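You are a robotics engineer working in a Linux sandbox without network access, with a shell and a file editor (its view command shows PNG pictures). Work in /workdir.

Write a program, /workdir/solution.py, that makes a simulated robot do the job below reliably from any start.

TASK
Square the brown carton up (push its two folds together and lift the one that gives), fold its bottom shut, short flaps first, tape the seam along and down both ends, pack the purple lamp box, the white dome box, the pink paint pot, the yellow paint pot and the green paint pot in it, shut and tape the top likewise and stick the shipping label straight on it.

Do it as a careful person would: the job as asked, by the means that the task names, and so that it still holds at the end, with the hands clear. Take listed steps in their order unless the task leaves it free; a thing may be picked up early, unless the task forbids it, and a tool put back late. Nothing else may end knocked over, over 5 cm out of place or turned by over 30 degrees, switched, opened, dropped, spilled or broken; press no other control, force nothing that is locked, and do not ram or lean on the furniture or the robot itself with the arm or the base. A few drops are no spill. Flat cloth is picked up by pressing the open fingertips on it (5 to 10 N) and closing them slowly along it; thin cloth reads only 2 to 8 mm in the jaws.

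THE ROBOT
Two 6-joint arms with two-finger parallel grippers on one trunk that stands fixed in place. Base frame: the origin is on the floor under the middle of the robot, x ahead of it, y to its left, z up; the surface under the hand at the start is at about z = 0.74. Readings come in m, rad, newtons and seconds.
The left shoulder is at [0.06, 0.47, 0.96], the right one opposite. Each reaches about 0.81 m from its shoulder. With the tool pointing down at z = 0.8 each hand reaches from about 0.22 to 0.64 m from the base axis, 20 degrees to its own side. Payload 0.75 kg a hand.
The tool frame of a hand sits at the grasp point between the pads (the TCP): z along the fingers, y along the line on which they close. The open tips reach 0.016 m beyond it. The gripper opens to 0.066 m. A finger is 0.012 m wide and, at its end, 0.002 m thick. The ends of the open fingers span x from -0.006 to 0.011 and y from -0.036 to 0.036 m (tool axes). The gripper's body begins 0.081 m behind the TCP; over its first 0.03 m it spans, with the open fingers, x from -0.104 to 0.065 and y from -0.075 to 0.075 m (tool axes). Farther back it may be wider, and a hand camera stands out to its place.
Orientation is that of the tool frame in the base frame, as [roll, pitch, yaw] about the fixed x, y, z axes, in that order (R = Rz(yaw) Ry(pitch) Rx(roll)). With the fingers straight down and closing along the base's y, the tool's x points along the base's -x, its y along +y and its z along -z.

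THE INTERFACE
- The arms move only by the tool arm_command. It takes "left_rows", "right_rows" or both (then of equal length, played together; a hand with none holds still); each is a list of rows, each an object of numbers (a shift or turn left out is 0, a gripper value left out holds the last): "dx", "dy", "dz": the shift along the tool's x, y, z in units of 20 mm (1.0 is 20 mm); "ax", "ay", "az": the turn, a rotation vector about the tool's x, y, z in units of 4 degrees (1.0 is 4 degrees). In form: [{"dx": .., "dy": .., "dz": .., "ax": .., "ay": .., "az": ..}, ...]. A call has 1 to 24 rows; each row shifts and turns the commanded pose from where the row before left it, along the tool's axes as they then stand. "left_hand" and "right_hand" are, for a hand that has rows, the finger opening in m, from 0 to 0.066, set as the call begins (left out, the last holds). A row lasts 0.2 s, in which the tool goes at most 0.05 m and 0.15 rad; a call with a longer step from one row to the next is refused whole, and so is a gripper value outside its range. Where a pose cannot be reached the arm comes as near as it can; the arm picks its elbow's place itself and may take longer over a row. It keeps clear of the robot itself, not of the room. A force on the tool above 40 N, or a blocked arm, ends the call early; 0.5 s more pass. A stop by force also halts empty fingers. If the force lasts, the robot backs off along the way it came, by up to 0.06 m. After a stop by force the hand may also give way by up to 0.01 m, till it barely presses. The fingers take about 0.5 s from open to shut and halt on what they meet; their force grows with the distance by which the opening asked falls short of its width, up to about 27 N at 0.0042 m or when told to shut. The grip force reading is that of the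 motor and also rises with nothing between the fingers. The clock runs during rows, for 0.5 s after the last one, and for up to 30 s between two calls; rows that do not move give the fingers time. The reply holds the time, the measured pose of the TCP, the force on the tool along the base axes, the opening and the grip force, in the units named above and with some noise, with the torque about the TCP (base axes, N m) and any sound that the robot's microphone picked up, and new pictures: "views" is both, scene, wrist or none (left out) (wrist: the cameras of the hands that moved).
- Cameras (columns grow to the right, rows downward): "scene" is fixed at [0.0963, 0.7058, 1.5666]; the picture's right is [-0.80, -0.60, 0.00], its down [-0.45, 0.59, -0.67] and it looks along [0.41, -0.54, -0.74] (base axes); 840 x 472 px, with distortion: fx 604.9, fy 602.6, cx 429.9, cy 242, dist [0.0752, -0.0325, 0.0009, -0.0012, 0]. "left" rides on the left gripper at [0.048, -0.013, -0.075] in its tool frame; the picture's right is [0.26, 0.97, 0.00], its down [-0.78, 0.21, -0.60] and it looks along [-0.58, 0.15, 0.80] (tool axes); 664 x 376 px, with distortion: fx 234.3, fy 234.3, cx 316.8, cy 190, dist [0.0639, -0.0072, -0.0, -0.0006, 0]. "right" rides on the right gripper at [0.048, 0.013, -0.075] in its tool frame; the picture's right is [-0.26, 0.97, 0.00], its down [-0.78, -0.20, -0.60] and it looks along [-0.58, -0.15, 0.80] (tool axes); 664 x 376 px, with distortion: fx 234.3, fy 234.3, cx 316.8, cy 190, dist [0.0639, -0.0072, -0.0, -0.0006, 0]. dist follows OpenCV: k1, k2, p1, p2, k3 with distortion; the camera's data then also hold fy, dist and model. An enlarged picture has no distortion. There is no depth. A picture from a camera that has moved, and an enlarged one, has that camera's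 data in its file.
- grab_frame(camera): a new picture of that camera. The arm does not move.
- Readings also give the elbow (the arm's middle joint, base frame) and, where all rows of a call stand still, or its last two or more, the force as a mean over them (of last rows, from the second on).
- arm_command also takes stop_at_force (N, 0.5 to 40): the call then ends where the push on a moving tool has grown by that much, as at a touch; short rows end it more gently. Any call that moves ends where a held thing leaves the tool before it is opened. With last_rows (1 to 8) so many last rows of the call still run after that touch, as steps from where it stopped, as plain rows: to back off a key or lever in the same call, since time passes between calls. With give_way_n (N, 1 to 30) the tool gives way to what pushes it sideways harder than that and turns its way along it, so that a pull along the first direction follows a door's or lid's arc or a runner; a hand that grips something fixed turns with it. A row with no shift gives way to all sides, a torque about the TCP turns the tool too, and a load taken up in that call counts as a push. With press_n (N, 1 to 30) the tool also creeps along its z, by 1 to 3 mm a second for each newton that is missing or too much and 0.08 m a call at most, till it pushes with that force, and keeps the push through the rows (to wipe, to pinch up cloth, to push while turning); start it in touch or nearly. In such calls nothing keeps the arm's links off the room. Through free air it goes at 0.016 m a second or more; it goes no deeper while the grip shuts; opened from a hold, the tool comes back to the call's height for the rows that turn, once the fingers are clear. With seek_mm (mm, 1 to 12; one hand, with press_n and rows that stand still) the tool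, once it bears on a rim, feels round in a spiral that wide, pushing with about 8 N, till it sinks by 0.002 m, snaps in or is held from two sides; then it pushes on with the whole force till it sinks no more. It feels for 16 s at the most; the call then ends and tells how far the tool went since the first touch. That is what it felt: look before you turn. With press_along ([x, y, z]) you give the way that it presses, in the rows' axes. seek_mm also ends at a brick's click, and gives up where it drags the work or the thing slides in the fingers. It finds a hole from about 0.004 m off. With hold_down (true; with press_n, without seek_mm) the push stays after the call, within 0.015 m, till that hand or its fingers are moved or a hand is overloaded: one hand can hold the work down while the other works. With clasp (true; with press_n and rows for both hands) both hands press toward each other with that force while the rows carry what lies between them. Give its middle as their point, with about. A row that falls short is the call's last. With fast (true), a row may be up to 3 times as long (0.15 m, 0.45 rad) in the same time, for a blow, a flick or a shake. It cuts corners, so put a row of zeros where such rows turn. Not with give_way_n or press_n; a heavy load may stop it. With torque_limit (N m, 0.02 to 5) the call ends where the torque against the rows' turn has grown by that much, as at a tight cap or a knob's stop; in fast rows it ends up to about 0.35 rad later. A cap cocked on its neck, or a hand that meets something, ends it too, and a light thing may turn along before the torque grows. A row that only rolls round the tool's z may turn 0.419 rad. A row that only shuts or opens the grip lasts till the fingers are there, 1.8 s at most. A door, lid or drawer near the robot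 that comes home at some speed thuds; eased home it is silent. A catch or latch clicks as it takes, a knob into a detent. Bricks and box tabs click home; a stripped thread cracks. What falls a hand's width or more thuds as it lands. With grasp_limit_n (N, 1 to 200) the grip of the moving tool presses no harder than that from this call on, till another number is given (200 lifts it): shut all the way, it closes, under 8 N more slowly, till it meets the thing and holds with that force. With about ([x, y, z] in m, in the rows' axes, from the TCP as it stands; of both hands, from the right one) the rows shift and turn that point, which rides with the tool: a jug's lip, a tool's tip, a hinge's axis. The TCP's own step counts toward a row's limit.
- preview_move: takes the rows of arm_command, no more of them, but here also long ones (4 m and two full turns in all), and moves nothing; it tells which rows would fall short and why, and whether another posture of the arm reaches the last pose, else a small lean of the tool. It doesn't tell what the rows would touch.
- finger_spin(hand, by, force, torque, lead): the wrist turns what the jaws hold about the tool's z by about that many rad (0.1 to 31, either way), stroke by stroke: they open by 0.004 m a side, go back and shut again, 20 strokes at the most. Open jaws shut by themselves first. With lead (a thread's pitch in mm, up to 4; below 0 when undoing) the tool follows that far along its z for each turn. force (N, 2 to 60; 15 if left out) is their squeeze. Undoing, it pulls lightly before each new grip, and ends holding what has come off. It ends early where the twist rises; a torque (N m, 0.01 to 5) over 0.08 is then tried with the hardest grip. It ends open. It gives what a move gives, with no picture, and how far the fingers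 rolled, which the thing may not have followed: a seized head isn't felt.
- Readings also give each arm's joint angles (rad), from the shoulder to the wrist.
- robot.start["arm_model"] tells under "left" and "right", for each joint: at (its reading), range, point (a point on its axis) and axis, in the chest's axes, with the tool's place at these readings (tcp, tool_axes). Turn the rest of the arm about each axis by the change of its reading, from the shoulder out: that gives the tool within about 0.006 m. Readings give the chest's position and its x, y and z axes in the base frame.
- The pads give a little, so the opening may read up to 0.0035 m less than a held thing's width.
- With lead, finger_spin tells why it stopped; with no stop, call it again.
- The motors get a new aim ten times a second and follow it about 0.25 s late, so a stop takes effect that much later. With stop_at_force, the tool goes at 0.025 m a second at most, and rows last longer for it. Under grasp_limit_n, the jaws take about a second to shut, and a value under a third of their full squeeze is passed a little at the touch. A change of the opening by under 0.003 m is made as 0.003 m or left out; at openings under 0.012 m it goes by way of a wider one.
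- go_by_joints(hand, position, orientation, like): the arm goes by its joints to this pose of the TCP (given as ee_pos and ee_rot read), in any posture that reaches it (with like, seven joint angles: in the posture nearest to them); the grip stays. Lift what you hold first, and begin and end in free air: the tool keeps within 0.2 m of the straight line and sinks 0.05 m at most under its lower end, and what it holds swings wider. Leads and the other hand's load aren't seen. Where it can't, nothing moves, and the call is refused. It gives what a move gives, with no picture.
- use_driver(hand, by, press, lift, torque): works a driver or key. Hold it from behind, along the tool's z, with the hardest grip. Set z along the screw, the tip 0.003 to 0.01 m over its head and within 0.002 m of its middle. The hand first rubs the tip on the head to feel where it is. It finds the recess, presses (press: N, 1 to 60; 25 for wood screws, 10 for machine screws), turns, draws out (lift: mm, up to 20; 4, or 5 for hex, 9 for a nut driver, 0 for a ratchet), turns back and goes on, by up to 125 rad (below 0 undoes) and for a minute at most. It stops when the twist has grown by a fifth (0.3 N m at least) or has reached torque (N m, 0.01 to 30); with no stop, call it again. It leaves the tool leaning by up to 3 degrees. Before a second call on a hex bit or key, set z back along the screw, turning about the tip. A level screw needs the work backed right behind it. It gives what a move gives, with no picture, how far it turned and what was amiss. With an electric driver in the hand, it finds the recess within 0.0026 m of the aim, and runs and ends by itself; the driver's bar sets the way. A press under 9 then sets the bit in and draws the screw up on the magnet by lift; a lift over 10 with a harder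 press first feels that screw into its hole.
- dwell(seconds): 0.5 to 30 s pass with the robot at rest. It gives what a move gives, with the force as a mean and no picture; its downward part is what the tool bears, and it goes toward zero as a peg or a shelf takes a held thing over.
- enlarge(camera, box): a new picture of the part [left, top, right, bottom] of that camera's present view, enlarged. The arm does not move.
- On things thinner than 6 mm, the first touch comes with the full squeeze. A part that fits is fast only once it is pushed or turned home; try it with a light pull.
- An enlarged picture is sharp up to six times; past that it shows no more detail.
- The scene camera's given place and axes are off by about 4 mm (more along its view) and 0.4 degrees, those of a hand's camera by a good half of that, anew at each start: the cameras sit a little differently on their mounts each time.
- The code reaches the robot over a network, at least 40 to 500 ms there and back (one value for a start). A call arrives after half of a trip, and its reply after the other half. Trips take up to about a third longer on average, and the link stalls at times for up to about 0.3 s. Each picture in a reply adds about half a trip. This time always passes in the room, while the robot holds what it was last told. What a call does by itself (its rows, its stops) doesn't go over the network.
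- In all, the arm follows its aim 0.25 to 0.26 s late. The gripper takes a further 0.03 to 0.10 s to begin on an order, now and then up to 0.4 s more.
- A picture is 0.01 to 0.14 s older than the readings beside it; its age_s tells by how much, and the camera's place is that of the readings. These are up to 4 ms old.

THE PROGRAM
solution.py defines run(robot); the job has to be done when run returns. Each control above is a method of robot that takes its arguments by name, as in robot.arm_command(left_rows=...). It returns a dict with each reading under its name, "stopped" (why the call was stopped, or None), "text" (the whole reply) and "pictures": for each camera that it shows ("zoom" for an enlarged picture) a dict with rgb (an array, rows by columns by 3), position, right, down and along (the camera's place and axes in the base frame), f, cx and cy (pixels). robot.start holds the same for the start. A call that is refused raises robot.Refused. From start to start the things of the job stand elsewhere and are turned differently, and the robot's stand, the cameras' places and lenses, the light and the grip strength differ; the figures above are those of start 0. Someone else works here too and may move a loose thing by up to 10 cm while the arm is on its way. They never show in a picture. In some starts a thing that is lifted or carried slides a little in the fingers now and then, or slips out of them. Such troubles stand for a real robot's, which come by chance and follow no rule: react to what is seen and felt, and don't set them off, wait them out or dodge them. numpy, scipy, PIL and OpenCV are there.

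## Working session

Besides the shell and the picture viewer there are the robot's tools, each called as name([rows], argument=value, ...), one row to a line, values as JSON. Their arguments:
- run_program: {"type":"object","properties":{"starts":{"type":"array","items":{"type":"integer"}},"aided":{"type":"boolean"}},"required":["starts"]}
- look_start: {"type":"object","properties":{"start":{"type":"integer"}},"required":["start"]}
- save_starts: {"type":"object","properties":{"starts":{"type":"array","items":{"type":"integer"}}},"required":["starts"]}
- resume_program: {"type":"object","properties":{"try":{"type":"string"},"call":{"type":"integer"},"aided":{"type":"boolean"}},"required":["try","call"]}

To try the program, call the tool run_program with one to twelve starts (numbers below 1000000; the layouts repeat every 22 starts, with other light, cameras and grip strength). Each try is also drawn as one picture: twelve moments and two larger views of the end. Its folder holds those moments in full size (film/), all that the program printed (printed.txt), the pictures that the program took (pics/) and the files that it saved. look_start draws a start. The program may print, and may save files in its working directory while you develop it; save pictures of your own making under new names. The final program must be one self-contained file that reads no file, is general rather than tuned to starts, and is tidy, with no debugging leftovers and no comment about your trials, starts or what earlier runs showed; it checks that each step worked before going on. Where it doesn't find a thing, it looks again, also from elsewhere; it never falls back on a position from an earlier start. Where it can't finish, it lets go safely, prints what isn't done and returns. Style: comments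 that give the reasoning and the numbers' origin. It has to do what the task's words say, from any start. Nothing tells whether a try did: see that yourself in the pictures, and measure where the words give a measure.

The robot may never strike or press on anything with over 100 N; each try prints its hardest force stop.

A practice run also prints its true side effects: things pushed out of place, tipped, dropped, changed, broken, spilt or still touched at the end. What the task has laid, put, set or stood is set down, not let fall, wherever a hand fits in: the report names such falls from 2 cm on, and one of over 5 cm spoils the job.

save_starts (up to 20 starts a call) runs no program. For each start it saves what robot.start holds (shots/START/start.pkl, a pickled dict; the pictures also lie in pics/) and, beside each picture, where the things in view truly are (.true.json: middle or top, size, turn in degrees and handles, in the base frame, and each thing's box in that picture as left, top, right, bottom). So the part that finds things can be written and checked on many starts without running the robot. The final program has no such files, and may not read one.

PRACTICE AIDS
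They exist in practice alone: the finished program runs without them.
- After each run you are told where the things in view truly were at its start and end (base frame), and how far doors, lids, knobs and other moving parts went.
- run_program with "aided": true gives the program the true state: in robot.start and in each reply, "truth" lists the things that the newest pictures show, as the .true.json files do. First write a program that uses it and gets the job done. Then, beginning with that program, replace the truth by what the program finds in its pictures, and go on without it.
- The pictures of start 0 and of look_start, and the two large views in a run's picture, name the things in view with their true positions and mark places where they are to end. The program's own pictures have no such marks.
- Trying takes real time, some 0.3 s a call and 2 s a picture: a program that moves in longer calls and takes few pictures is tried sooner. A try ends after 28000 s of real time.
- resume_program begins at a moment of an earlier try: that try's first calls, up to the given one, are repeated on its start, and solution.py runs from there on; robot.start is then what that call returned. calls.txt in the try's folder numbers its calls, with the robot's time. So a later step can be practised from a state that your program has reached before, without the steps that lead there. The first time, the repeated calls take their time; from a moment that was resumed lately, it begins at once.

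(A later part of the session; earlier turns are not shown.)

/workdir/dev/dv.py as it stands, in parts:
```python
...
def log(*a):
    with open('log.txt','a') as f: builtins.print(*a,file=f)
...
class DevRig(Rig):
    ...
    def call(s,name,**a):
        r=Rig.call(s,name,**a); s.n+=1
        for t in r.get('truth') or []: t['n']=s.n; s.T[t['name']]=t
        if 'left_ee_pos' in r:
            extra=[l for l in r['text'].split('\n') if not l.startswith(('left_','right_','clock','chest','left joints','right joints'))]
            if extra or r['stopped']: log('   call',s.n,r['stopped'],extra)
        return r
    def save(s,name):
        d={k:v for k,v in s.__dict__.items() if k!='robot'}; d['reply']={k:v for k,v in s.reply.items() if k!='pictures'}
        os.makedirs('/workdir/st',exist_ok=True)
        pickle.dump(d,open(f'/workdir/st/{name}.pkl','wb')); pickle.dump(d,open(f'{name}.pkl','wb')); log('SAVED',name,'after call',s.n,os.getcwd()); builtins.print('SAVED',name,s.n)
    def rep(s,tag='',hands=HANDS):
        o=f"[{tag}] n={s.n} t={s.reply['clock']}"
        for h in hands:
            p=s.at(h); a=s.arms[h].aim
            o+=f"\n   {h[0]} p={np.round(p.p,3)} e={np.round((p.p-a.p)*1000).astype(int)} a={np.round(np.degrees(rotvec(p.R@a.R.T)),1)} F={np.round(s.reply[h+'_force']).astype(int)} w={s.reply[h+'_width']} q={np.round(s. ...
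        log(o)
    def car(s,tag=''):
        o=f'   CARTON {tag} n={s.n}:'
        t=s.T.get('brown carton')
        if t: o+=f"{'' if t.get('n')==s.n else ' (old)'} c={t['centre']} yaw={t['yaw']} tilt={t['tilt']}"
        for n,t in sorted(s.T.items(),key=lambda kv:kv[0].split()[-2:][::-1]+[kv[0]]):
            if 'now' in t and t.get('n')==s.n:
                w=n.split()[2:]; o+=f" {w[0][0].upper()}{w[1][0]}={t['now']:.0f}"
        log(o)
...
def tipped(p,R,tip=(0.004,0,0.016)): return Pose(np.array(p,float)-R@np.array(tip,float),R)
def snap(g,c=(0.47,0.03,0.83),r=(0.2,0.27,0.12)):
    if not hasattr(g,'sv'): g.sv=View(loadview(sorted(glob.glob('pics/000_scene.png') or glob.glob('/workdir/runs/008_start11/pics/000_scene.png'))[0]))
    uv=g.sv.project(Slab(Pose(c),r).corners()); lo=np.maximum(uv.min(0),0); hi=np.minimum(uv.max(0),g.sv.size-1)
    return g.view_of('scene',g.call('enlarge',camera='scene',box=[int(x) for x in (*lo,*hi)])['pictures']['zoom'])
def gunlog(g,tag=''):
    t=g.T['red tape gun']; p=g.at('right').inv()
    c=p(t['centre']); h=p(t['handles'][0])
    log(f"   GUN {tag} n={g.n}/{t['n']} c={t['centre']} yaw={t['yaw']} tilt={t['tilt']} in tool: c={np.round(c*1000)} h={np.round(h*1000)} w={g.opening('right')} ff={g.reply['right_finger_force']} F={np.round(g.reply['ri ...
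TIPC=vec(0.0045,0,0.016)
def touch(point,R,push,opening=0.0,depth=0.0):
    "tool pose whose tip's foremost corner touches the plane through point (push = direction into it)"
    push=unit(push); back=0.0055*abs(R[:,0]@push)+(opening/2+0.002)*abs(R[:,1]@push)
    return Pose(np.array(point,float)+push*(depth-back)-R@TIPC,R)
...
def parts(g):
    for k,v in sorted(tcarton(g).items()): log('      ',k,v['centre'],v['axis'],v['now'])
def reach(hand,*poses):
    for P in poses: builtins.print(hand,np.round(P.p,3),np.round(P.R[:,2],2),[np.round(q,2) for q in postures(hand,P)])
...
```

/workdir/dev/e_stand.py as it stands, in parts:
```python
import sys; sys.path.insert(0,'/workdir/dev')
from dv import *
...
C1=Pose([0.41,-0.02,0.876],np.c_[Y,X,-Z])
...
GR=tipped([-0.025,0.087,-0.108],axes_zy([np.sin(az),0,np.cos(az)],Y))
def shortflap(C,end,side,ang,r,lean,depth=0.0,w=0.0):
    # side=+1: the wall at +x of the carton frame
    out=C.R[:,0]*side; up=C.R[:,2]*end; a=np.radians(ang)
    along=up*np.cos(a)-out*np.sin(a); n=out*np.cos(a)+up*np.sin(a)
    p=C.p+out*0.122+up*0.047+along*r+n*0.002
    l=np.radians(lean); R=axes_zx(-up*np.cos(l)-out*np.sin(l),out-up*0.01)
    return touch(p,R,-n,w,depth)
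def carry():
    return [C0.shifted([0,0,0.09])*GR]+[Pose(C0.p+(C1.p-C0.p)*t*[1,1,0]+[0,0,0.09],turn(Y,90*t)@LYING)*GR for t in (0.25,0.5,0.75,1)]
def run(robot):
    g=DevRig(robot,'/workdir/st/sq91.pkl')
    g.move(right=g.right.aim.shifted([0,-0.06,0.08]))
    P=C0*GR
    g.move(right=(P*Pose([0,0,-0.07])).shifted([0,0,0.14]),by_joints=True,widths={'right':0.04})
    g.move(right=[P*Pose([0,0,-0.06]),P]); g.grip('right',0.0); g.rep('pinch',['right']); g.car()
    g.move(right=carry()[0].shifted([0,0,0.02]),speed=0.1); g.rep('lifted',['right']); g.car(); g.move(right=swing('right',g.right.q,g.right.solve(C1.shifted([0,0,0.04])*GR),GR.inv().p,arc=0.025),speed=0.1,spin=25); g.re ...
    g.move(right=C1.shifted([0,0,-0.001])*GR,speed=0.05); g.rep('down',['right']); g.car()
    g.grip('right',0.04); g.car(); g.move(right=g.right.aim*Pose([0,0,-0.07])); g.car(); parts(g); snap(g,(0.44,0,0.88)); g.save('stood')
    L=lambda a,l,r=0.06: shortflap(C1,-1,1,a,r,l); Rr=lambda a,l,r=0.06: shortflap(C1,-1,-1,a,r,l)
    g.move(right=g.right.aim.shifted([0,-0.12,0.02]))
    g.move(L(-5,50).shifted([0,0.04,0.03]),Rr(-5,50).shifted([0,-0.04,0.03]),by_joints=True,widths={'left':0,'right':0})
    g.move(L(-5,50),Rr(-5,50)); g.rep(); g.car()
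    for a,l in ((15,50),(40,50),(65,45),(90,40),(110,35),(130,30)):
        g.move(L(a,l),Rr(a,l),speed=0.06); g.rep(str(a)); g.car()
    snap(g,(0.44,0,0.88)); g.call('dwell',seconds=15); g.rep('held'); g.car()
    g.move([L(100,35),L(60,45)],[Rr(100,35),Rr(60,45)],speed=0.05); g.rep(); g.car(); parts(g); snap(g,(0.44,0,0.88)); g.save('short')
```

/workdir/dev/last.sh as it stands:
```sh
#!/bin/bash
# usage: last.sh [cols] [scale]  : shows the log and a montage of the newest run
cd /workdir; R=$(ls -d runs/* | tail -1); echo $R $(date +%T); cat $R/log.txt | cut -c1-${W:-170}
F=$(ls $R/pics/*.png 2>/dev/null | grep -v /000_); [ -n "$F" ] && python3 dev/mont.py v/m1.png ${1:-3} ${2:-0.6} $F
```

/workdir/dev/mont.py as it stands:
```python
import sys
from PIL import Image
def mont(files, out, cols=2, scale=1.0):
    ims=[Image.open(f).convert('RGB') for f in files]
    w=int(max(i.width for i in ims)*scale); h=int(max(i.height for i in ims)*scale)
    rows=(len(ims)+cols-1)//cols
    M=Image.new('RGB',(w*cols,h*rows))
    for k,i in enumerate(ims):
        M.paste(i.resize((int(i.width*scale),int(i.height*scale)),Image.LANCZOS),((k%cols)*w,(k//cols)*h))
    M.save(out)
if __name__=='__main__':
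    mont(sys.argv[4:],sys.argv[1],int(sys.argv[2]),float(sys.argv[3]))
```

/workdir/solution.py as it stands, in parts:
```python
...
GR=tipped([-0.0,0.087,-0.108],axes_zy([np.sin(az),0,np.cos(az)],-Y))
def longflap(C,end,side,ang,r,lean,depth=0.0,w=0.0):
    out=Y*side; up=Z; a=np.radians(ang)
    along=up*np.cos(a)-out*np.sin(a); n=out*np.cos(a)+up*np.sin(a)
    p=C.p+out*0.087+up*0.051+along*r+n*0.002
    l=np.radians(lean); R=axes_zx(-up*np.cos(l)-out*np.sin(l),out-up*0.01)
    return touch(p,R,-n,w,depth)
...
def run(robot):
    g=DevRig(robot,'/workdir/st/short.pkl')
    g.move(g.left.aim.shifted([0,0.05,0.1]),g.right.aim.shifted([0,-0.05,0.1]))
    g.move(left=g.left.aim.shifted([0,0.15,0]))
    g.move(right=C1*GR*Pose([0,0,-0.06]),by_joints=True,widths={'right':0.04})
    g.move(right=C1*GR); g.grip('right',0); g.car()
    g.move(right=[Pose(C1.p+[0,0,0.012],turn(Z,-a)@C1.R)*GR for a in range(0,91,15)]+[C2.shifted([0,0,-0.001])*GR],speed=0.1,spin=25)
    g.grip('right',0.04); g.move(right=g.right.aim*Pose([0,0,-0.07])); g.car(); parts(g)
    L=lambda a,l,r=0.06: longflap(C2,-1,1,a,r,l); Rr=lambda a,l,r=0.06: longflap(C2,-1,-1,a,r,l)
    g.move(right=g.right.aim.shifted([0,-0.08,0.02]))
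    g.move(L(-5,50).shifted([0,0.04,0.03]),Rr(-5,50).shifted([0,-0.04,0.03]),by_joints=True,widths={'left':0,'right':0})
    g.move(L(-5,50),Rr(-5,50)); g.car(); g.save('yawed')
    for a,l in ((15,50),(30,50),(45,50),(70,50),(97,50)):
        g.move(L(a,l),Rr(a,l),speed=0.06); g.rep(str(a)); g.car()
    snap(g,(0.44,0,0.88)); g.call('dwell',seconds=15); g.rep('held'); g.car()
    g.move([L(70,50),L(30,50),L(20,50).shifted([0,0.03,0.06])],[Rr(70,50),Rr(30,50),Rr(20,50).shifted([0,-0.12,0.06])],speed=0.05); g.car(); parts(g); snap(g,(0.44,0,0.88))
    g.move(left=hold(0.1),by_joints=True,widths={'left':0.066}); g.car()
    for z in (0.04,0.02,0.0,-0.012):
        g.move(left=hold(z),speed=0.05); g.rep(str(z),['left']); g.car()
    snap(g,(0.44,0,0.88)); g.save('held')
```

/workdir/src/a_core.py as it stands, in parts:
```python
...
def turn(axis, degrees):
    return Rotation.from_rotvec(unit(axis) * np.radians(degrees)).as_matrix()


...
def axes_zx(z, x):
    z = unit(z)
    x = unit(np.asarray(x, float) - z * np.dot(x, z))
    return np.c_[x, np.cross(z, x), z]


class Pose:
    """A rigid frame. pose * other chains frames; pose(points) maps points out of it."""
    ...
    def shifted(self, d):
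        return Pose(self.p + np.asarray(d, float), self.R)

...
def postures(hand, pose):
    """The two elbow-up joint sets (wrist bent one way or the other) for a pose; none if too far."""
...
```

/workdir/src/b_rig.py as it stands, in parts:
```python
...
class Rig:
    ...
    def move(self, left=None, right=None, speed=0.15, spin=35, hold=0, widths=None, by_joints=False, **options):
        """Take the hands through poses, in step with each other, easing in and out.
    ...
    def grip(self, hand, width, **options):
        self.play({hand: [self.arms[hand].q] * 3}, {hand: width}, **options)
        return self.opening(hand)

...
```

resume_program(try="032_start11", call=73, aided=true)

```text
start 11: the program crashed; ended at 236 s after 15 calls; force stops 1, the hardest at 40 N; side effects: parcel back bottom is still touched; parcel front bottom is still touched; picture: runs/033_start11/film.png
truly, at the start (base frame, m): brown carton middle [0.48, 0.085, 0.742], turned -90.0 degrees; purple lamp box middle [0.445, -0.481, 0.756], turned 147.0 degrees; brown carton inside top [0.435, 0.085, 0.828], turned -90.0 degrees; white dome box middle [0.313, -0.424, 0.76], turned 169.0 degrees; pink paint pot middle [0.404, 0.252, 0.76], turned 4.0 degrees; yellow paint pot middle [0.43, 0.347, 0.76], turned -136.0 degrees; green paint pot middle [0.457, 0.494, 0.76], turned -67.0 degrees; shipping label middle [0.555, 0.34, 0.815], turned -90.0 degrees; brown carton back bottom flap middle [0.386, -0.085, 0.752], turned to 0.0 degrees (shut 90.0, open 0.0); brown carton left bottom flap middle [0.39, 0.12, 0.749], turned to 0.0 degrees (shut 90.0, open 0.0); label feeder middle [0.581, 0.34, 0.777], turned -90.0 degrees; brown carton right bottom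 flap middle [0.39, -0.12, 0.745], turned to -0.0 degrees (shut 90.0, open 0.0); brown carton left wall middle [0.48, 0.12, 0.749], turned to 2.0 degrees (shut 90.0, open 0.0); brown carton front bottom flap middle [0.386, 0.085, 0.742], turned to 0.0 degrees (shut 90.0, open 0.0); brown carton back wall middle [0.48, -0.085, 0.752], turned to 178.0 degrees (shut 90.0, open 0.0); brown carton right wall middle [0.48, -0.12, 0.745], turned to 2.0 degrees (shut 90.0, open 0.0)
truly, at the end (base frame, m): brown carton middle [0.409, 0.067, 0.876], turned -179.0 degrees; purple lamp box middle [0.445, -0.481, 0.756], turned 147.0 degrees; white dome box middle [0.313, -0.424, 0.76], turned 169.0 degrees; pink paint pot middle [0.404, 0.252, 0.76], turned 4.0 degrees; yellow paint pot middle [0.43, 0.347, 0.76], turned -136.0 degrees; green paint pot middle [0.457, 0.494, 0.76], turned -67.0 degrees; shipping label middle [0.555, 0.34, 0.815], turned -90.0 degrees; brown carton back bottom flap middle [0.411, -0.102, 0.97], turned to 5.8 degrees (shut 90.0, open 0.0); brown carton front bottom flap middle [0.409, 0.063, 0.97], turned to 5.5 degrees (shut 90.0, open 0.0); brown carton back wall middle [0.411, -0.107, 0.876], turned to 90.0 degrees (shut 90.0, open 0.0); brown carton left bottom flap middle [0.49, -0.019, 0.934], turned to 75.6 degrees (shut 90.0, open 0.0); brown carton left wall middle [0.531, -0.019, 0.876], turned to 90.0 degrees (shut 90.0, open 0.0); brown carton right bottom flap middle [0.33, -0.021, 0.934], turned to 75.5 degrees (shut 90.0, open 0.0); brown carton back top flap middle [0.411, -0.106, 0.783], turned to 0.3 degrees (shut 90.0, open 0.0); brown carton front top flap middle [0.409, 0.066, 0.783], turned to 0.9 degrees (shut 90.0, open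 0.0); brown carton right wall middle [0.288, -0.021, 0.876], turned to 90.0 degrees (shut 90.0, open 0.0)
truly, parts that move: brown carton back bottom flap turns from 90 (shut) to 0 (open) degrees: 0 at the start, -2.4 to 10.2 on the way, 5.8 at the end; brown carton left bottom flap turns from 90 (shut) to 0 (open) degrees: 0 at the start, 0 to 125.2 on the way, 75.6 at the end; brown carton right bottom flap turns from 90 (shut) to 0 (open) degrees: -0 at the start, -0 to 125 on the way, 75.5 at the end; brown carton left wall turns from 90 (shut) to 0 (open) degrees: 2 at the start, 2 to 90.7 on the way, 90 at the end; brown carton front bottom flap turns from 90 (shut) to 0 (open) degrees: 0 at the start, 0 to 10.2 on the way, 5.5 at the end; brown carton back wall turns from 90 (shut) to 0 (open) degrees: 178 at the start, 89.3 to 178 on the way, 90 at the end; brown carton right wall turns from 90 (shut) to 0 (open) degrees: 2 at the start, 2 to 90.7 on the way, 90 at the end; brown carton right top flap turns from 90 (shut) to 0 (open) degrees: -0 at the start, -0 to -0 on the way, -0 at the end
SAVED yawed 84
Traceback (most recent call last):
  File "solution.py", line 28, in run
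    g.move(L(a,l),Rr(a,l),speed=0.06); g.rep(str(a)); g.car()
    ~~~~~~^^^^^^^^^^^^^^^^^^^^^^^^^^^
  File "/workdir/src/b_rig.py", line 152, in move
    return self.play(tracks, widths, **options)
           ~~~~~~~~~^^^^^^^^^^^^^^^^^^^^^^^^^^^
  File "/workdir/src/b_rig.py", line 118, in play
    self.after_stop(tracks, reply)
    ~~~~~~~~~~~~~~~^^^^^^^^^^^^^^^
  File "/workdir/src/b_rig.py", line 125, in after_stop
    raise Trouble(f"a move was stopped ({reply['stopped']})")
dv.Trouble: a move was stopped (stopped in row 4 (left hand): the force on the tool passed its limit at 40 N (the readings are from after the stop); the commanded pose is now the measured one)
```

```bash
cd /workdir; W=200 dev/last.sh 3 0.7 | sed 's/ q=.*//'
```

```text
runs/033_start11 07:12:14
   CARTON  n=78: c=[0.323, -0.018, 0.876] yaw=-90.0 tilt=90 Bb=1 Fb=0 Lb=76 Rb=76 Bt=0 Bw=91 Lw=89 Rw=89
   CARTON  n=81: c=[0.409, 0.067, 0.876] yaw=-179.0 tilt=90 Bb=-0 Fb=0 Lb=76 Rb=75 Bt=0 Bw=90 Lw=90 Rw=90
       back bottom flap [0.41, -0.107, 0.97] [-1.0, -0.01, 0.0] -0.1
       back top flap [0.41, -0.107, 0.783] [1.0, 0.01, 0.0] 0.2
       back wall [0.41, -0.107, 0.876] [0.0, 0.0, 1.0] 90.3
       front bottom flap [0.409, 0.067, 0.97] [1.0, 0.01, 0.0] 0.2
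       left bottom flap [0.49, -0.019, 0.934] [0.01, -1.0, 0.0] 75.5
       left wall [0.531, -0.018, 0.876] [0.0, 0.0, 1.0] 89.7
       right bottom flap [0.329, -0.021, 0.934] [-0.01, 1.0, 0.0] 75.4
       right wall [0.288, -0.021, 0.876] [0.0, 0.0, 1.0] 89.7
   CARTON  n=84: c=[0.409, 0.067, 0.876] yaw=-179.0 tilt=90 Bb=-0 Fb=0 Lb=76 Rb=75 Bt=0 Bw=90 Lw=90 Rw=90
SAVED yawed after call 84 /workdir/runs/033_start11
[15] n=85 t=231.0
   l p=[0.412 0.07  0.997] e=[ 2  5 -2] a=[0.6 0.1 0.4] F=[-5  8  0] w=0.0
   r p=[ 0.413 -0.111  0.997] e=[ 3 -6 -3] a=[-0.3 -0.4 -0.4] F=[-5 -9  0] w=0.0
   CARTON  n=85: c=[0.409, 0.067, 0.876] yaw=-179.0 tilt=90 Bb=9 Fb=9 Lb=76 Rb=76 Bt=0 Bw=90 Lw=90 Rw=90
[30] n=86 t=232.4
   l p=[0.427 0.07  0.993] e=[17 21 -1] a=[ 1.5 -0.9  1.8] F=[-6 28  4] w=0.0
   r p=[ 0.425 -0.112  0.991] e=[ 15 -23  -3] a=[-1.3 -1.1 -1.9] F=[ -6 -28   4] w=0.0
   CARTON  n=86: c=[0.409, 0.067, 0.876] yaw=-179.0 tilt=90 Bb=10 Fb=10 Lb=76 Rb=76 Bt=0 Bw=90 Lw=90 Rw=90
[45] n=87 t=233.8
   l p=[0.442 0.071 0.984] e=[32 36 -1] a=[ 1.7 -1.1  4.1] F=[-6 38  6] w=0.0
   r p=[ 0.441 -0.113  0.981] e=[ 31 -37  -4] a=[-1.9 -1.5 -4.1] F=[ -4 -36   5] w=0.0
   CARTON  n=87: c=[0.409, 0.067, 0.876] yaw=-179.0 tilt=90 Bb=10 Fb=10 Lb=76 Rb=76 Bt=0 Ft=1 Bw=90 Lw=90
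   call 88 stopped in row 4 (left hand): the force on the tool passed its limit at 40 N (the readings are from after the stop); the commanded pose is now the measured one ['stops so far: 1, the hardes
```

View /workdir/v/m1.png

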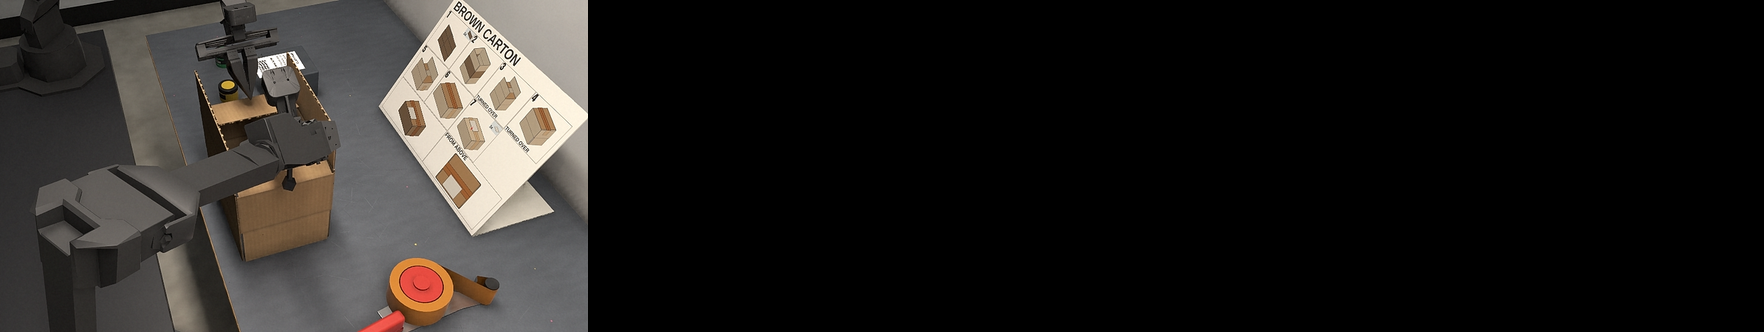

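```bash
cd /workdir
python3 - <<'E'
s=open('solution.py').read()
e=open('dev/e_stand.py').read()
sf=e[e.index('def shortflap'):e.index('def carry')]
s=s.replace('def longflap',sf+'def longflap')
s=s.replace("    g.move(g.left.aim.shifted([0,0.05,0.1])","""    L=lambda a,l,r=0.06: shortflap(C1,-1,1,a,r,l); Rr=lambda a,l,r=0.06: shortflap(C1,-1,-1,a,r,l)
    for A in (130,135):
        g.move([L(90,40),L(110,35),L(A,30)],[Rr(90,40),Rr(110,35),Rr(A,30)],speed=0.05); g.call('dwell',seconds=30); g.car('held')
        g.move([L(100,35),L(60,45)],[Rr(100,35),Rr(60,45)],speed=0.05); g.car('rest')
    g.move(g.left.aim.shifted([0,0.05,0.1])""")
s=s.replace("g.move(L(a,l),Rr(a,l),speed=0.06); g.rep(str(a)); g.car()","g.move(L(a,l),Rr(a,l),speed=0.06); g.rep(str(a)); g.car()\n        if abs(g.reply['left_force'][1])>25: return")
s=s.replace("g.car(); parts(g)\n","g.car()\n").replace("g.car(); parts(g);","g.car();")
open('solution.py','w').write(s)
E
```

```text
(no output)
```

resume_program(try="032_start11", call=73, aided=true)

```text
start 11: the program ran to its end; ended at 306 s after 20 calls; force stops 0; side effects: parcel back bottom is still touched; parcel front bottom is still touched; picture: runs/034_start11/film.png
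truly, at the start (base frame, m): brown carton middle [0.48, 0.085, 0.742], turned -90.0 degrees; purple lamp box middle [0.445, -0.481, 0.756], turned 147.0 degrees; brown carton inside top [0.435, 0.085, 0.828], turned -90.0 degrees; white dome box middle [0.313, -0.424, 0.76], turned 169.0 degrees; pink paint pot middle [0.404, 0.252, 0.76], turned 4.0 degrees; yellow paint pot middle [0.43, 0.347, 0.76], turned -136.0 degrees; green paint pot middle [0.457, 0.494, 0.76], turned -67.0 degrees; shipping label middle [0.555, 0.34, 0.815], turned -90.0 degrees; brown carton back bottom flap middle [0.386, -0.085, 0.752], turned to 0.0 degrees (shut 90.0, open 0.0); brown carton left bottom flap middle [0.39, 0.12, 0.749], turned to 0.0 degrees (shut 90.0, open 0.0); label feeder middle [0.581, 0.34, 0.777], turned -90.0 degrees; brown carton right bottom flap middle [0.39, -0.12, 0.745], turned to -0.0 degrees (shut 90.0, open 0.0); brown carton left wall middle [0.48, 0.12, 0.749], turned to 2.0 degrees (shut 90.0, open 0.0); brown carton front bottom flap middle [0.386, 0.085, 0.742], turned to 0.0 degrees (shut 90.0, open 0.0); brown carton back wall middle [0.48, -0.085, 0.752], turned to 178.0 degrees (shut 90.0, open 0.0); brown carton right wall middle [0.48, -0.12, 0.745], turned to 2.0 degrees (shut 90.0, open 0.0)
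truly, at the end (base frame, m): brown carton middle [0.406, 0.068, 0.876], turned -180.0 degrees; purple lamp box middle [0.445, -0.481, 0.756], turned 147.0 degrees; white dome box middle [0.313, -0.424, 0.76], turned 169.0 degrees; yellow paint pot middle [0.43, 0.347, 0.76], turned -136.0 degrees; green paint pot middle [0.457, 0.494, 0.76], turned -67.0 degrees; shipping label middle [0.555, 0.34, 0.815], turned -90.0 degrees; brown carton back bottom flap middle [0.407, -0.093, 0.968], turned to 17.3 degrees (shut 90.0, open 0.0); brown carton front bottom flap middle [0.406, 0.055, 0.968], turned to 17.3 degrees (shut 90.0, open 0.0); brown carton left bottom flap middle [0.486, -0.018, 0.93], turned to 81.2 degrees (shut 90.0, open 0.0); brown carton back wall middle [0.407, -0.106, 0.876], turned to 90.1 degrees (shut 90.0, open 0.0); brown carton right bottom flap middle [0.327, -0.019, 0.93], turned to 81.3 degrees (shut 90.0, open 0.0); brown carton left wall middle [0.528, -0.018, 0.876], turned to 89.9 degrees (shut 90.0, open 0.0); brown carton right wall middle [0.285, -0.02, 0.876], turned to 89.9 degrees (shut 90.0, open 0.0); brown carton back top flap middle [0.407, -0.106, 0.783], turned to 0.3 degrees (shut 90.0, open 0.0); brown carton front top flap middle [0.406, 0.067, 0.783], turned to 1.1 degrees (shut 90.0, open 0.0); brown carton left top flap middle [0.528, -0.018, 0.786], turned to -0.0 degrees (shut 90.0, open 0.0)
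truly, parts that move: brown carton back bottom flap turns from 90 (shut) to 0 (open) degrees: 0 at the start, -0.4 to 17.3 on the way, 17.3 at the end; brown carton left bottom flap turns from 90 (shut) to 0 (open) degrees: 0 at the start, 0 to 132.5 on the way, 81.2 at the end; brown carton right bottom flap turns from 90 (shut) to 0 (open) degrees: -0 at the start, -0 to 133.2 on the way, 81.3 at the end; brown carton left wall turns from 90 (shut) to 0 (open) degrees: 2 at the start, 2 to 89.9 on the way, 89.9 at the end; brown carton front bottom flap turns from 90 (shut) to 0 (open) degrees: 0 at the start, 0 to 17.3 on the way, 17.3 at the end; brown carton back wall turns from 90 (shut) to 0 (open) degrees: 178 at the start, 90.1 to 178 on the way, 90.1 at the end; brown carton right wall turns from 90 (shut) to 0 (open) degrees: 2 at the start, 2 to 89.9 on the way, 89.9 at the end; brown carton right top flap turns from 90 (shut) to 0 (open) degrees: -0 at the start, -0 to -0 on the way, -0 at the end
SAVED yawed 90
```

```bash
cd /workdir; W=200 dev/last.sh 2 0.7 | sed 's/ q=.*//'
```

```text
runs/034_start11 07:14:59
   CARTON held n=75: c=[0.325, -0.018, 0.876] yaw=-90.0 tilt=90 Bb=0 Fb=0 Lb=127 Rb=126 Ft=0 Lt=-0 Rt=-0 Bw=91 Lw=89 Rw=89
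   CARTON rest n=76: c=[0.324, -0.018, 0.876] yaw=-90.0 tilt=90 Bb=0 Fb=0 Lb=77 Rb=76 Ft=1 Lt=-0 Rt=-0 Bw=91 Lw=89 Rw=89
   CARTON held n=78: c=[0.325, -0.018, 0.876] yaw=-90.0 tilt=90 Bb=0 Fb=0 Lb=132 Rb=133 Ft=1 Lt=-0 Rt=-0 Bw=91 Lw=89 Rw=89
   CARTON rest n=79: c=[0.325, -0.017, 0.876] yaw=-90.0 tilt=90 Bb=0 Fb=0 Lb=80 Rb=81 Ft=1 Lt=-0 Rt=-0 Bw=91 Lw=89 Rw=89
   CARTON  n=84: c=[0.325, -0.017, 0.877] yaw=-90.0 tilt=90 Bb=0 Fb=0 Lb=80 Rb=81 Bt=0 Lt=-0 Rt=-0 Bw=91 Lw=89 Rw=89
   CARTON  n=87: c=[0.407, 0.066, 0.876] yaw=-179.0 tilt=90 Bb=-0 Fb=0 Lb=80 Rb=81 Bt=0 Ft=1 Rt=-0 Bw=91 Lw=89 Rw=89
   CARTON  n=90: c=[0.407, 0.066, 0.876] yaw=-179.0 tilt=90 Bb=-0 Fb=0 Lb=80 Rb=81 Bt=0 Ft=1 Lt=-0 Bw=91 Lw=89 Rw=89
SAVED yawed after call 90 /workdir/runs/034_start11
[15] n=91 t=303.4
   l p=[0.413 0.07  0.998] e=[ 3  5 -2] a=[ 0.4 -0.1  0.5] F=[-4  9  0] w=0.0
   r p=[ 0.413 -0.111  0.997] e=[ 3 -6 -3] a=[-0.2  0.  -0.3] F=[-4 -8  0] w=0.0
   CARTON  n=91: c=[0.407, 0.068, 0.876] yaw=-179.0 tilt=90 Bb=10 Fb=10 Lb=80 Rb=81 Bt=0 Ft=1 Lt=-0 Bw=91 Lw=89 Rw=89
[30] n=92 t=304.8
   l p=[0.422 0.063 0.996] e=[12 14  2] a=[ 0.7 -0.9  1.5] F=[-6 21  4] w=0.0
   r p=[ 0.422 -0.104  0.996] e=[ 12 -15   1] a=[-0.6 -0.7 -1.3] F=[ -4 -21   4] w=0.0
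   CARTON  n=92: c=[0.406, 0.068, 0.876] yaw=-180.0 tilt=90 Bb=16 Fb=16 Lb=81 Rb=81 Bt=0 Ft=1 Lt=-0 Bw=90 Lw=90 Rw=90
[45] n=93 t=306.2
   l p=[0.436 0.063 0.992] e=[26 27  7] a=[ 0.6 -1.4  3. ] F=[-5 35  9] w=0.0
   r p=[ 0.435 -0.104  0.99 ] e=[ 25 -28   5] a=[-0.9 -1.5 -3. ] F=[ -3 -34   9] w=0.0
   CARTON  n=93: c=[0.406, 0.068, 0.876] yaw=-180.0 tilt=90 Bb=17 Fb=17 Lb=81 Rb=81 Bt=0 Ft=1 Lt=-0 Bw=90 Lw=90 Rw=90
```

View /workdir/v/m1.png

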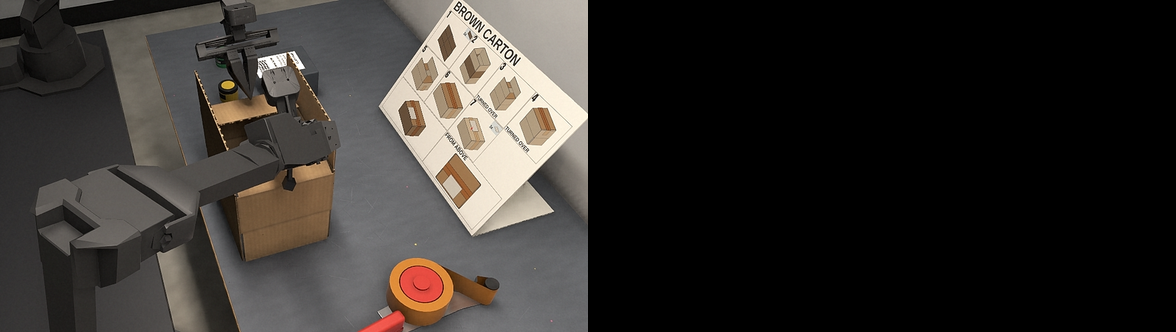

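```bash
cd /workdir
cat > solution.py <<'E'
import sys; sys.path.insert(0,'/workdir/dev')
from dv import *
C2=Pose([0.41,-0.02,0.876])
def longflap(C,end,side,ang,r,lean,depth=0.0,w=0.0,flip=1,x=0):
    out=Y*side; up=Z; a=np.radians(ang)
    along=up*np.cos(a)-out*np.sin(a); n=out*np.cos(a)+up*np.sin(a)
    p=C.p+out*0.087+up*0.051+along*r+n*0.002+X*x
    l=np.radians(lean); R=axes_zx(-up*np.cos(l)-out*np.sin(l),out*flip)
    return touch(p,R,-n,w,depth)
Rh=axes_zx(turn(Y,-25)@-Z,-X)
hold=lambda z,x=-0.09,w=0.066: touch(C2.p+[x,0,0.053+z],Rh,-Z,0)
Rw=axes_zx(turn(X,6)@-Z,-Y)
wedge=lambda z: tipped(C2.p+[0,-0.012,0.047+z],Rw,TIPC)
def run(robot):
    g=DevRig(robot,'/workdir/runs/033_start11/yawed.pkl')
    L=lambda a,l,r=0.06: longflap(C2,-1,1,a,r,l); Rr=lambda a,l,r=0.06: longflap(C2,-1,-1,a,r,l)
    A=lambda a,l=65: longflap(C2,-1,1,a,0.06,l,flip=-1)
    g.move(g.left.aim.shifted([0,0.1,0.03]),g.right.aim.shifted([0,-0.02,0.06]))
    g.move(A(-5).shifted([0,0.04,0]),tipped(C2.p+[0,-0.02,0.16],turn(X,20)@Rw,TIPC),by_joints=True,widths={'right':0.054})
    g.move(right=wedge(0.04)); g.car()
    for z in (0.0,-0.02,-0.036):
        g.move(right=wedge(z),speed=0.04); g.rep(str(z),['right']); g.car()
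    g.grip('right',0.066); g.rep('spread',['right']); log(g.reply['right_finger_force']); g.car(); snap(g,(0.44,0,0.93))
    for a in (-5,15,35,55):
        g.move(left=A(a),speed=0.05); g.rep(str(a)); g.car()
    snap(g,(0.44,0,0.93)); g.call('dwell',seconds=6)
    g.move(left=[A(30),A(0)],speed=0.05); g.car()
    g.grip('right',0.05); g.car(); g.move(right=[wedge(0.04),tipped(C2.p+[0,-0.02,0.16],turn(X,20)@Rw,TIPC)],speed=0.08); g.car(); g.save('wedged')
    g.move(right=g.right.aim.shifted([0,-0.12,0.0]))
    g.move(L(0,50).shifted([0,0.03,0.0]),Rr(-5,50).shifted([0,-0.04,0.03]),by_joints=True,widths={'left':0,'right':0})
    g.move(L(20,50),Rr(-5,50))
    for a,b in ((40,15),(55,35),(70,60),(97,97)):
        g.move(L(a,50),Rr(b,50),speed=0.06); g.rep(str(a)); g.car()
        if abs(g.reply['left_force'][1])>25: return
    snap(g,(0.44,0,0.88)); g.call('dwell',seconds=10); g.car()
    g.move([L(70,50),L(40,50),L(30,50).shifted([0,0.03,0.06])],[Rr(70,50),Rr(40,50),Rr(30,50).shifted([0,-0.12,0.06])],speed=0.05); g.car(); snap(g,(0.44,0,0.88)); g.save('roof')
E
python3 - <<'E'
import sys; sys.path.insert(0,'/workdir'); 
from solution import *
reach('right',wedge(0.04),tipped(C2.p+[0,-0.02,0.16],turn(X,20)@Rw,TIPC))
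reach('left',longflap(C2,-1,1,20,0.06,65,flip=-1))
E
```

```text
right [ 0.41  -0.029  0.979] [ 0.    0.1  -0.99] [array([ 0.88,  0.76,  0.67,  0.07,  1.63, -0.69]), array([ 0.88,  0.76,  0.67, -3.07, -1.63,  2.45])]
right [ 0.41  -0.043  1.052] [ 0.    0.44 -0.9 ] [array([ 0.77,  0.47,  0.99,  0.33,  1.36, -0.82]), array([ 0.77,  0.47,  0.99, -2.81, -1.36,  2.32])]
left [0.41  0.065 0.987] [-0.   -0.91 -0.42] [array([0.57, 0.34, 1.76, 1.42, 0.88, 1.23]), array([ 0.57,  0.34,  1.76, -1.72, -0.88, -1.92])]
```

resume_program(try="033_start11", call=84, aided=true)

```text
start 11: the program crashed; ended at 238 s after 3 calls; force stops 0; side effects: none; picture: runs/035_start11/film.png
truly, at the start (base frame, m): brown carton middle [0.48, 0.085, 0.742], turned -90.0 degrees; purple lamp box middle [0.445, -0.481, 0.756], turned 147.0 degrees; brown carton inside top [0.435, 0.085, 0.828], turned -90.0 degrees; white dome box middle [0.313, -0.424, 0.76], turned 169.0 degrees; pink paint pot middle [0.404, 0.252, 0.76], turned 4.0 degrees; yellow paint pot middle [0.43, 0.347, 0.76], turned -136.0 degrees; green paint pot middle [0.457, 0.494, 0.76], turned -67.0 degrees; shipping label middle [0.555, 0.34, 0.815], turned -90.0 degrees; brown carton back bottom flap middle [0.386, -0.085, 0.752], turned to 0.0 degrees (shut 90.0, open 0.0); brown carton left bottom flap middle [0.39, 0.12, 0.749], turned to 0.0 degrees (shut 90.0, open 0.0); label feeder middle [0.581, 0.34, 0.777], turned -90.0 degrees; brown carton right bottom flap middle [0.39, -0.12, 0.745], turned to -0.0 degrees (shut 90.0, open 0.0); brown carton left wall middle [0.48, 0.12, 0.749], turned to 2.0 degrees (shut 90.0, open 0.0); brown carton front bottom flap middle [0.386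, 0.085, 0.742], turned to 0.0 degrees (shut 90.0, open 0.0); brown carton back wall middle [0.48, -0.085, 0.752], turned to 178.0 degrees (shut 90.0, open 0.0); brown carton right wall middle [0.48, -0.12, 0.745], turned to 2.0 degrees (shut 90.0, open 0.0)
truly, at the end (base frame, m): brown carton middle [0.409, 0.067, 0.876], turned -179.0 degrees; purple lamp box middle [0.445, -0.481, 0.756], turned 147.0 degrees; brown carton inside top [0.41, -0.02, 0.921], turned -179.0 degrees; white dome box middle [0.313, -0.424, 0.76], turned 169.0 degrees; brown carton front bottom flap middle [0.409, 0.067, 0.97], turned to 0.2 degrees (shut 90.0, open 0.0); brown carton back bottom flap middle [0.41, -0.107, 0.97], turned to -0.1 degrees (shut 90.0, open 0.0); brown carton right bottom flap middle [0.329, -0.021, 0.934], turned to 75.4 degrees (shut 90.0, open 0.0); brown carton left bottom flap middle [0.49, -0.019, 0.934], turned to 75.5 degrees (shut 90.0, open 0.0); brown carton back wall middle [0.41, -0.107, 0.876], turned to 90.3 degrees (shut 90.0, open 0.0); brown carton right wall middle [0.288, -0.021, 0.876], turned to 89.7 degrees (shut 90.0, open 0.0); brown carton front top flap middle [0.409, 0.066, 0.783], turned to 1.1 degrees (shut 90.0, open 0.0); brown carton left wall middle [0.531, -0.018, 0.876], turned to 89.7 degrees (shut 90.0, open 0.0); brown carton back top flap middle [0.41, -0.107, 0.783], turned to 0.2 degrees (shut 90.0, open 0.0); brown carton right top flap middle [0.288, -0.021, 0.787], turned to -0.0 degrees (shut 90.0, open 0.0); brown carton left top flap middle [0.531, -0.018, 0.787], turned to -0.0 degrees (shut 90.0, open 0.0); label feeder middle [0.581, 0.34, 0.777], turned -90.0 degrees
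truly, parts that move: brown carton back bottom flap turns from 90 (shut) to 0 (open) degrees: 0 at the start, -0.1 to 0.8 on the way, -0.1 at the end; brown carton left bottom flap turns from 90 (shut) to 0 (open) degrees: 0 at the start, 0 to 75.7 on the way, 75.5 at the end; brown carton right bottom flap turns from 90 (shut) to 0 (open) degrees: -0 at the start, -0 to 75.6 on the way, 75.4 at the end; brown carton left wall turns from 90 (shut) to 0 (open) degrees: 2 at the start, 2 to 89.7 on the way, 89.7 at the end; brown carton front bottom flap turns from 90 (shut) to 0 (open) degrees: 0 at the start, 0 to 0.2 on the way, 0.2 at the end; brown carton back wall turns from 90 (shut) to 0 (open) degrees: 178 at the start, 90.3 to 178 on the way, 90.3 at the end; brown carton right wall turns from 90 (shut) to 0 (open) degrees: 2 at the start, 2 to 89.7 on the way, 89.7 at the end; brown carton right top flap turns from 90 (shut) to 0 (open) degrees: -0 at the start, -0 to -0 on the way, -0 at the end
Traceback (most recent call last):
  File "solution.py", line 20, in run
    g.move(right=wedge(0.04)); g.car()
    ~~~~~~^^^^^^^^^^^^^^^^^^^
  File "/workdir/src/b_rig.py", line 137, in move
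    fine = {hand: self.trace(hand, way + way[-1:] * (legs - len(way)), by_joints) for hand, way in ways.items()}
                  ~~~~~~~~~~^^^^^^^^^^^^^^^^^^^^^^^^^^^^^^^^^^^^^^^^^^^^^^^^^^^^^
  File "/workdir/src/b_rig.py", line 166, in trace
    track.append(arm.solve(forward(hand, begin).toward(goal, t), track[-1]))
                 ~~~~~~~~~^^^^^^^^^^^^^^^^^^^^^^^^^^^^^^^^^^^^^^^^^^^^^^^^^
  File "/workdir/src/b_rig.py", line 38, in solve
    raise Trouble(f"the {self.hand} hand cannot reach {np.round(pose.p, 3)}")
dv.Trouble: the right hand cannot reach [ 0.41  -0.034  1.002]
```

```bash
cd /workdir; W=200 dev/last.sh 3 0.7 | sed 's/ q=.*//; s/ [BLRF]t=[-0-9]*//g; s/ [BR]w=[-0-9]*//g'
```

```text
runs/035_start11 07:19:53cat: runs/035_start11/log.txt: No such file or directory
```

View /workdir/v/m1.png

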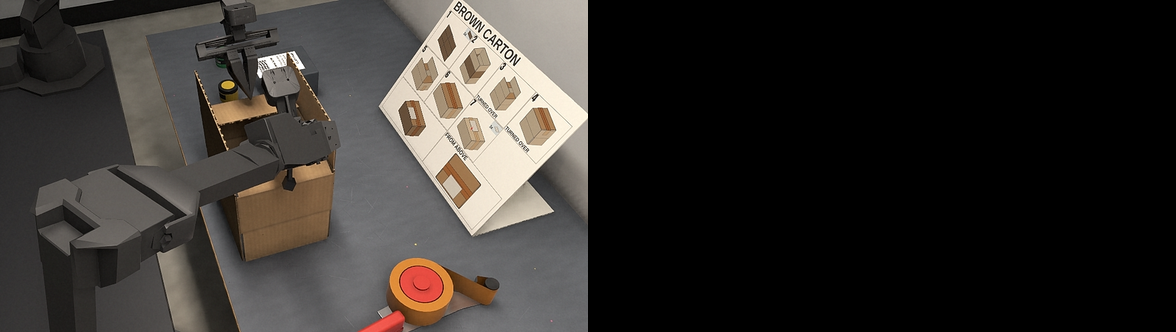

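```bash
cd /workdir; cat > dev/dry.py <<'E'
# runs solution.py's moves with no robot, to catch unreachable poses
import sys,os; sys.path.insert(0,'/workdir/dev'); sys.path.insert(0,'/workdir'); os.makedirs('/tmp/dry',exist_ok=True); os.chdir('/tmp/dry')
import dv
from dv import *
class R: start={'pictures':{}}
def call(s,name,**a): s.n+=1; s.reply['stopped']=None; return s.reply
DevRig.call=call; DevRig.save=lambda s,n:print('save',n,{h:np.round(s.arms[h].q,2) for h in HANDS}); DevRig.look=lambda *a,**k:None
dv.snap=lambda *a,**k:None; dv.gunlog=lambda *a,**k:None
import solution; solution.run(R()); print('dry ok')
E
python3 - <<'E'
s=open('solution.py').read()
s=s.replace("tipped(C2.p+[0,-0.02,0.16],turn(X,20)@Rw,TIPC),by_joints=True","postures('right',tipped(C2.p+[0,-0.02,0.16],turn(X,20)@Rw,TIPC))[0],by_joints=True")
open('solution.py','w').write(s)
import pickle,sys; sys.path.insert(0,'dev'); from dv import *
st=pickle.load(open('runs/033_start11/yawed.pkl','rb')); print(st['left'].q,st['right'].q)
E
python3 dev/dry.py
```

```text
[ 0.5804  0.2702  1.6575  0.9527  0.9044 -1.4911] [ 0.4962  0.2076  1.749  -2.1682 -0.9524  1.565 ]
save wedged {'left': array([0.52, 0.3 , 1.81, 1.41, 0.92, 1.2 ]), 'right': array([ 0.77,  0.47,  0.99,  0.33,  1.36, -0.82])}
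save roof {'left': array([ 0.6 ,  0.24,  1.52,  0.85,  1.  , -1.31]), 'right': array([ 0.3 ,  0.05,  1.77,  0.91,  1.18, -1.58])}
dry ok
```

resume_program(try="033_start11", call=84, aided=true)

```text
start 11: the program crashed; ended at 282 s after 24 calls; force stops 1, the hardest at 41 N; side effects: parcel back bottom is still touched; parcel front bottom is still touched; picture: runs/036_start11/film.png
truly, at the start (base frame, m): brown carton middle [0.48, 0.085, 0.742], turned -90.0 degrees; purple lamp box middle [0.445, -0.481, 0.756], turned 147.0 degrees; brown carton inside top [0.435, 0.085, 0.828], turned -90.0 degrees; white dome box middle [0.313, -0.424, 0.76], turned 169.0 degrees; pink paint pot middle [0.404, 0.252, 0.76], turned 4.0 degrees; yellow paint pot middle [0.43, 0.347, 0.76], turned -136.0 degrees; green paint pot middle [0.457, 0.494, 0.76], turned -67.0 degrees; shipping label middle [0.555, 0.34, 0.815], turned -90.0 degrees; brown carton back bottom flap middle [0.386, -0.085, 0.752], turned to 0.0 degrees (shut 90.0, open 0.0); brown carton left bottom flap middle [0.39, 0.12, 0.749], turned to 0.0 degrees (shut 90.0, open 0.0); label feeder middle [0.581, 0.34, 0.777], turned -90.0 degrees; brown carton right bottom flap middle [0.39, -0.12, 0.745], turned to -0.0 degrees (shut 90.0, open 0.0); brown carton left wall middle [0.48, 0.12, 0.749], turned to 2.0 degrees (shut 90.0, open 0.0); brown carton front bottom flap middle [0.386, 0.085, 0.742], turned to 0.0 degrees (shut 90.0, open 0.0); brown carton back wall middle [0.48, -0.085, 0.752], turned to 178.0 degrees (shut 90.0, open 0.0); brown carton right wall middle [0.48, -0.12, 0.745], turned to 2.0 degrees (shut 90.0, open 0.0)
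truly, at the end (base frame, m): brown carton middle [0.422, 0.052, 0.874], turned -178.0 degrees; purple lamp box middle [0.445, -0.481, 0.756], turned 147.0 degrees; white dome box middle [0.313, -0.424, 0.76], turned 169.0 degrees; yellow paint pot middle [0.43, 0.347, 0.76], turned -136.0 degrees; green paint pot middle [0.457, 0.494, 0.76], turned -67.0 degrees; shipping label middle [0.555, 0.34, 0.815], turned -90.0 degrees; brown carton front bottom flap middle [0.422, 0.046, 0.968], turned to 8.8 degrees (shut 90.0, open 0.0); brown carton back bottom flap middle [0.428, -0.113, 0.97], turned to 10.3 degrees (shut 90.0, open 0.0); brown carton left bottom flap middle [0.505, -0.032, 0.932], turned to 76.2 degrees (shut 90.0, open 0.0); brown carton right bottom flap middle [0.345, -0.038, 0.932], turned to 76.7 degrees (shut 90.0, open 0.0); brown carton back wall middle [0.428, -0.122, 0.876], turned to 90.1 degrees (shut 90.0, open 0.0); brown carton left wall middle [0.547, -0.031, 0.875], turned to 89.9 degrees (shut 90.0, open 0.0); brown carton right wall middle [0.303, -0.04, 0.875], turned to 89.9 degrees (shut 90.0, open 0.0); brown carton back top flap middle [0.428, -0.125, 0.783], turned to -1.7 degrees (shut 90.0, open 0.0); brown carton left top flap middle [0.546, -0.032, 0.785], turned to 1.4 degrees (shut 90.0, open 0.0); brown carton right top flap middle [0.303, -0.041, 0.785], turned to 0.0 degrees (shut 90.0, open 0.0)
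truly, parts that move: brown carton back bottom flap turns from 90 (shut) to 0 (open) degrees: 0 at the start, -0.1 to 10.5 on the way, 10.3 at the end; brown carton left bottom flap turns from 90 (shut) to 0 (open) degrees: 0 at the start, 0 to 121.2 on the way, 76.2 at the end; brown carton right bottom flap turns from 90 (shut) to 0 (open) degrees: -0 at the start, -0 to 126.2 on the way, 76.7 at the end; brown carton left wall turns from 90 (shut) to 0 (open) degrees: 2 at the start, 2 to 92.3 on the way, 89.9 at the end; brown carton front bottom flap turns from 90 (shut) to 0 (open) degrees: 0 at the start, -13.7 to 10.2 on the way, 8.8 at the end; brown carton back wall turns from 90 (shut) to 0 (open) degrees: 178 at the start, 87.7 to 178 on the way, 90.1 at the end; brown carton right wall turns from 90 (shut) to 0 (open) degrees: 2 at the start, 2 to 92.3 on the way, 89.9 at the end; brown carton back top flap turns from 90 (shut) to 0 (open) degrees: 0.2 at the start, -9.3 to 0.5 on the way, -1.7 at the end
SAVED wedged 102
Traceback (most recent call last):
  File "solution.py", line 33, in run
    g.move(L(a,50),Rr(b,50),speed=0.06); g.rep(str(a)); g.car()
    ~~~~~~^^^^^^^^^^^^^^^^^^^^^^^^^^^^^
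  File "/workdir/src/b_rig.py", line 152, in move
    return self.play(tracks, widths, **options)
           ~~~~~~~~~^^^^^^^^^^^^^^^^^^^^^^^^^^^
  File "/workdir/src/b_rig.py", line 118, in play
    self.after_stop(tracks, reply)
    ~~~~~~~~~~~~~~~^^^^^^^^^^^^^^^
  File "/workdir/src/b_rig.py", line 125, in after_stop
    raise Trouble(f"a move was stopped ({reply['stopped']})")
dv.Trouble: a move was stopped (stopped in row 4 (right hand): the force on the tool passed its limit at 41 N (the readings are from after the stop); the commanded pose is now the measured one)
```

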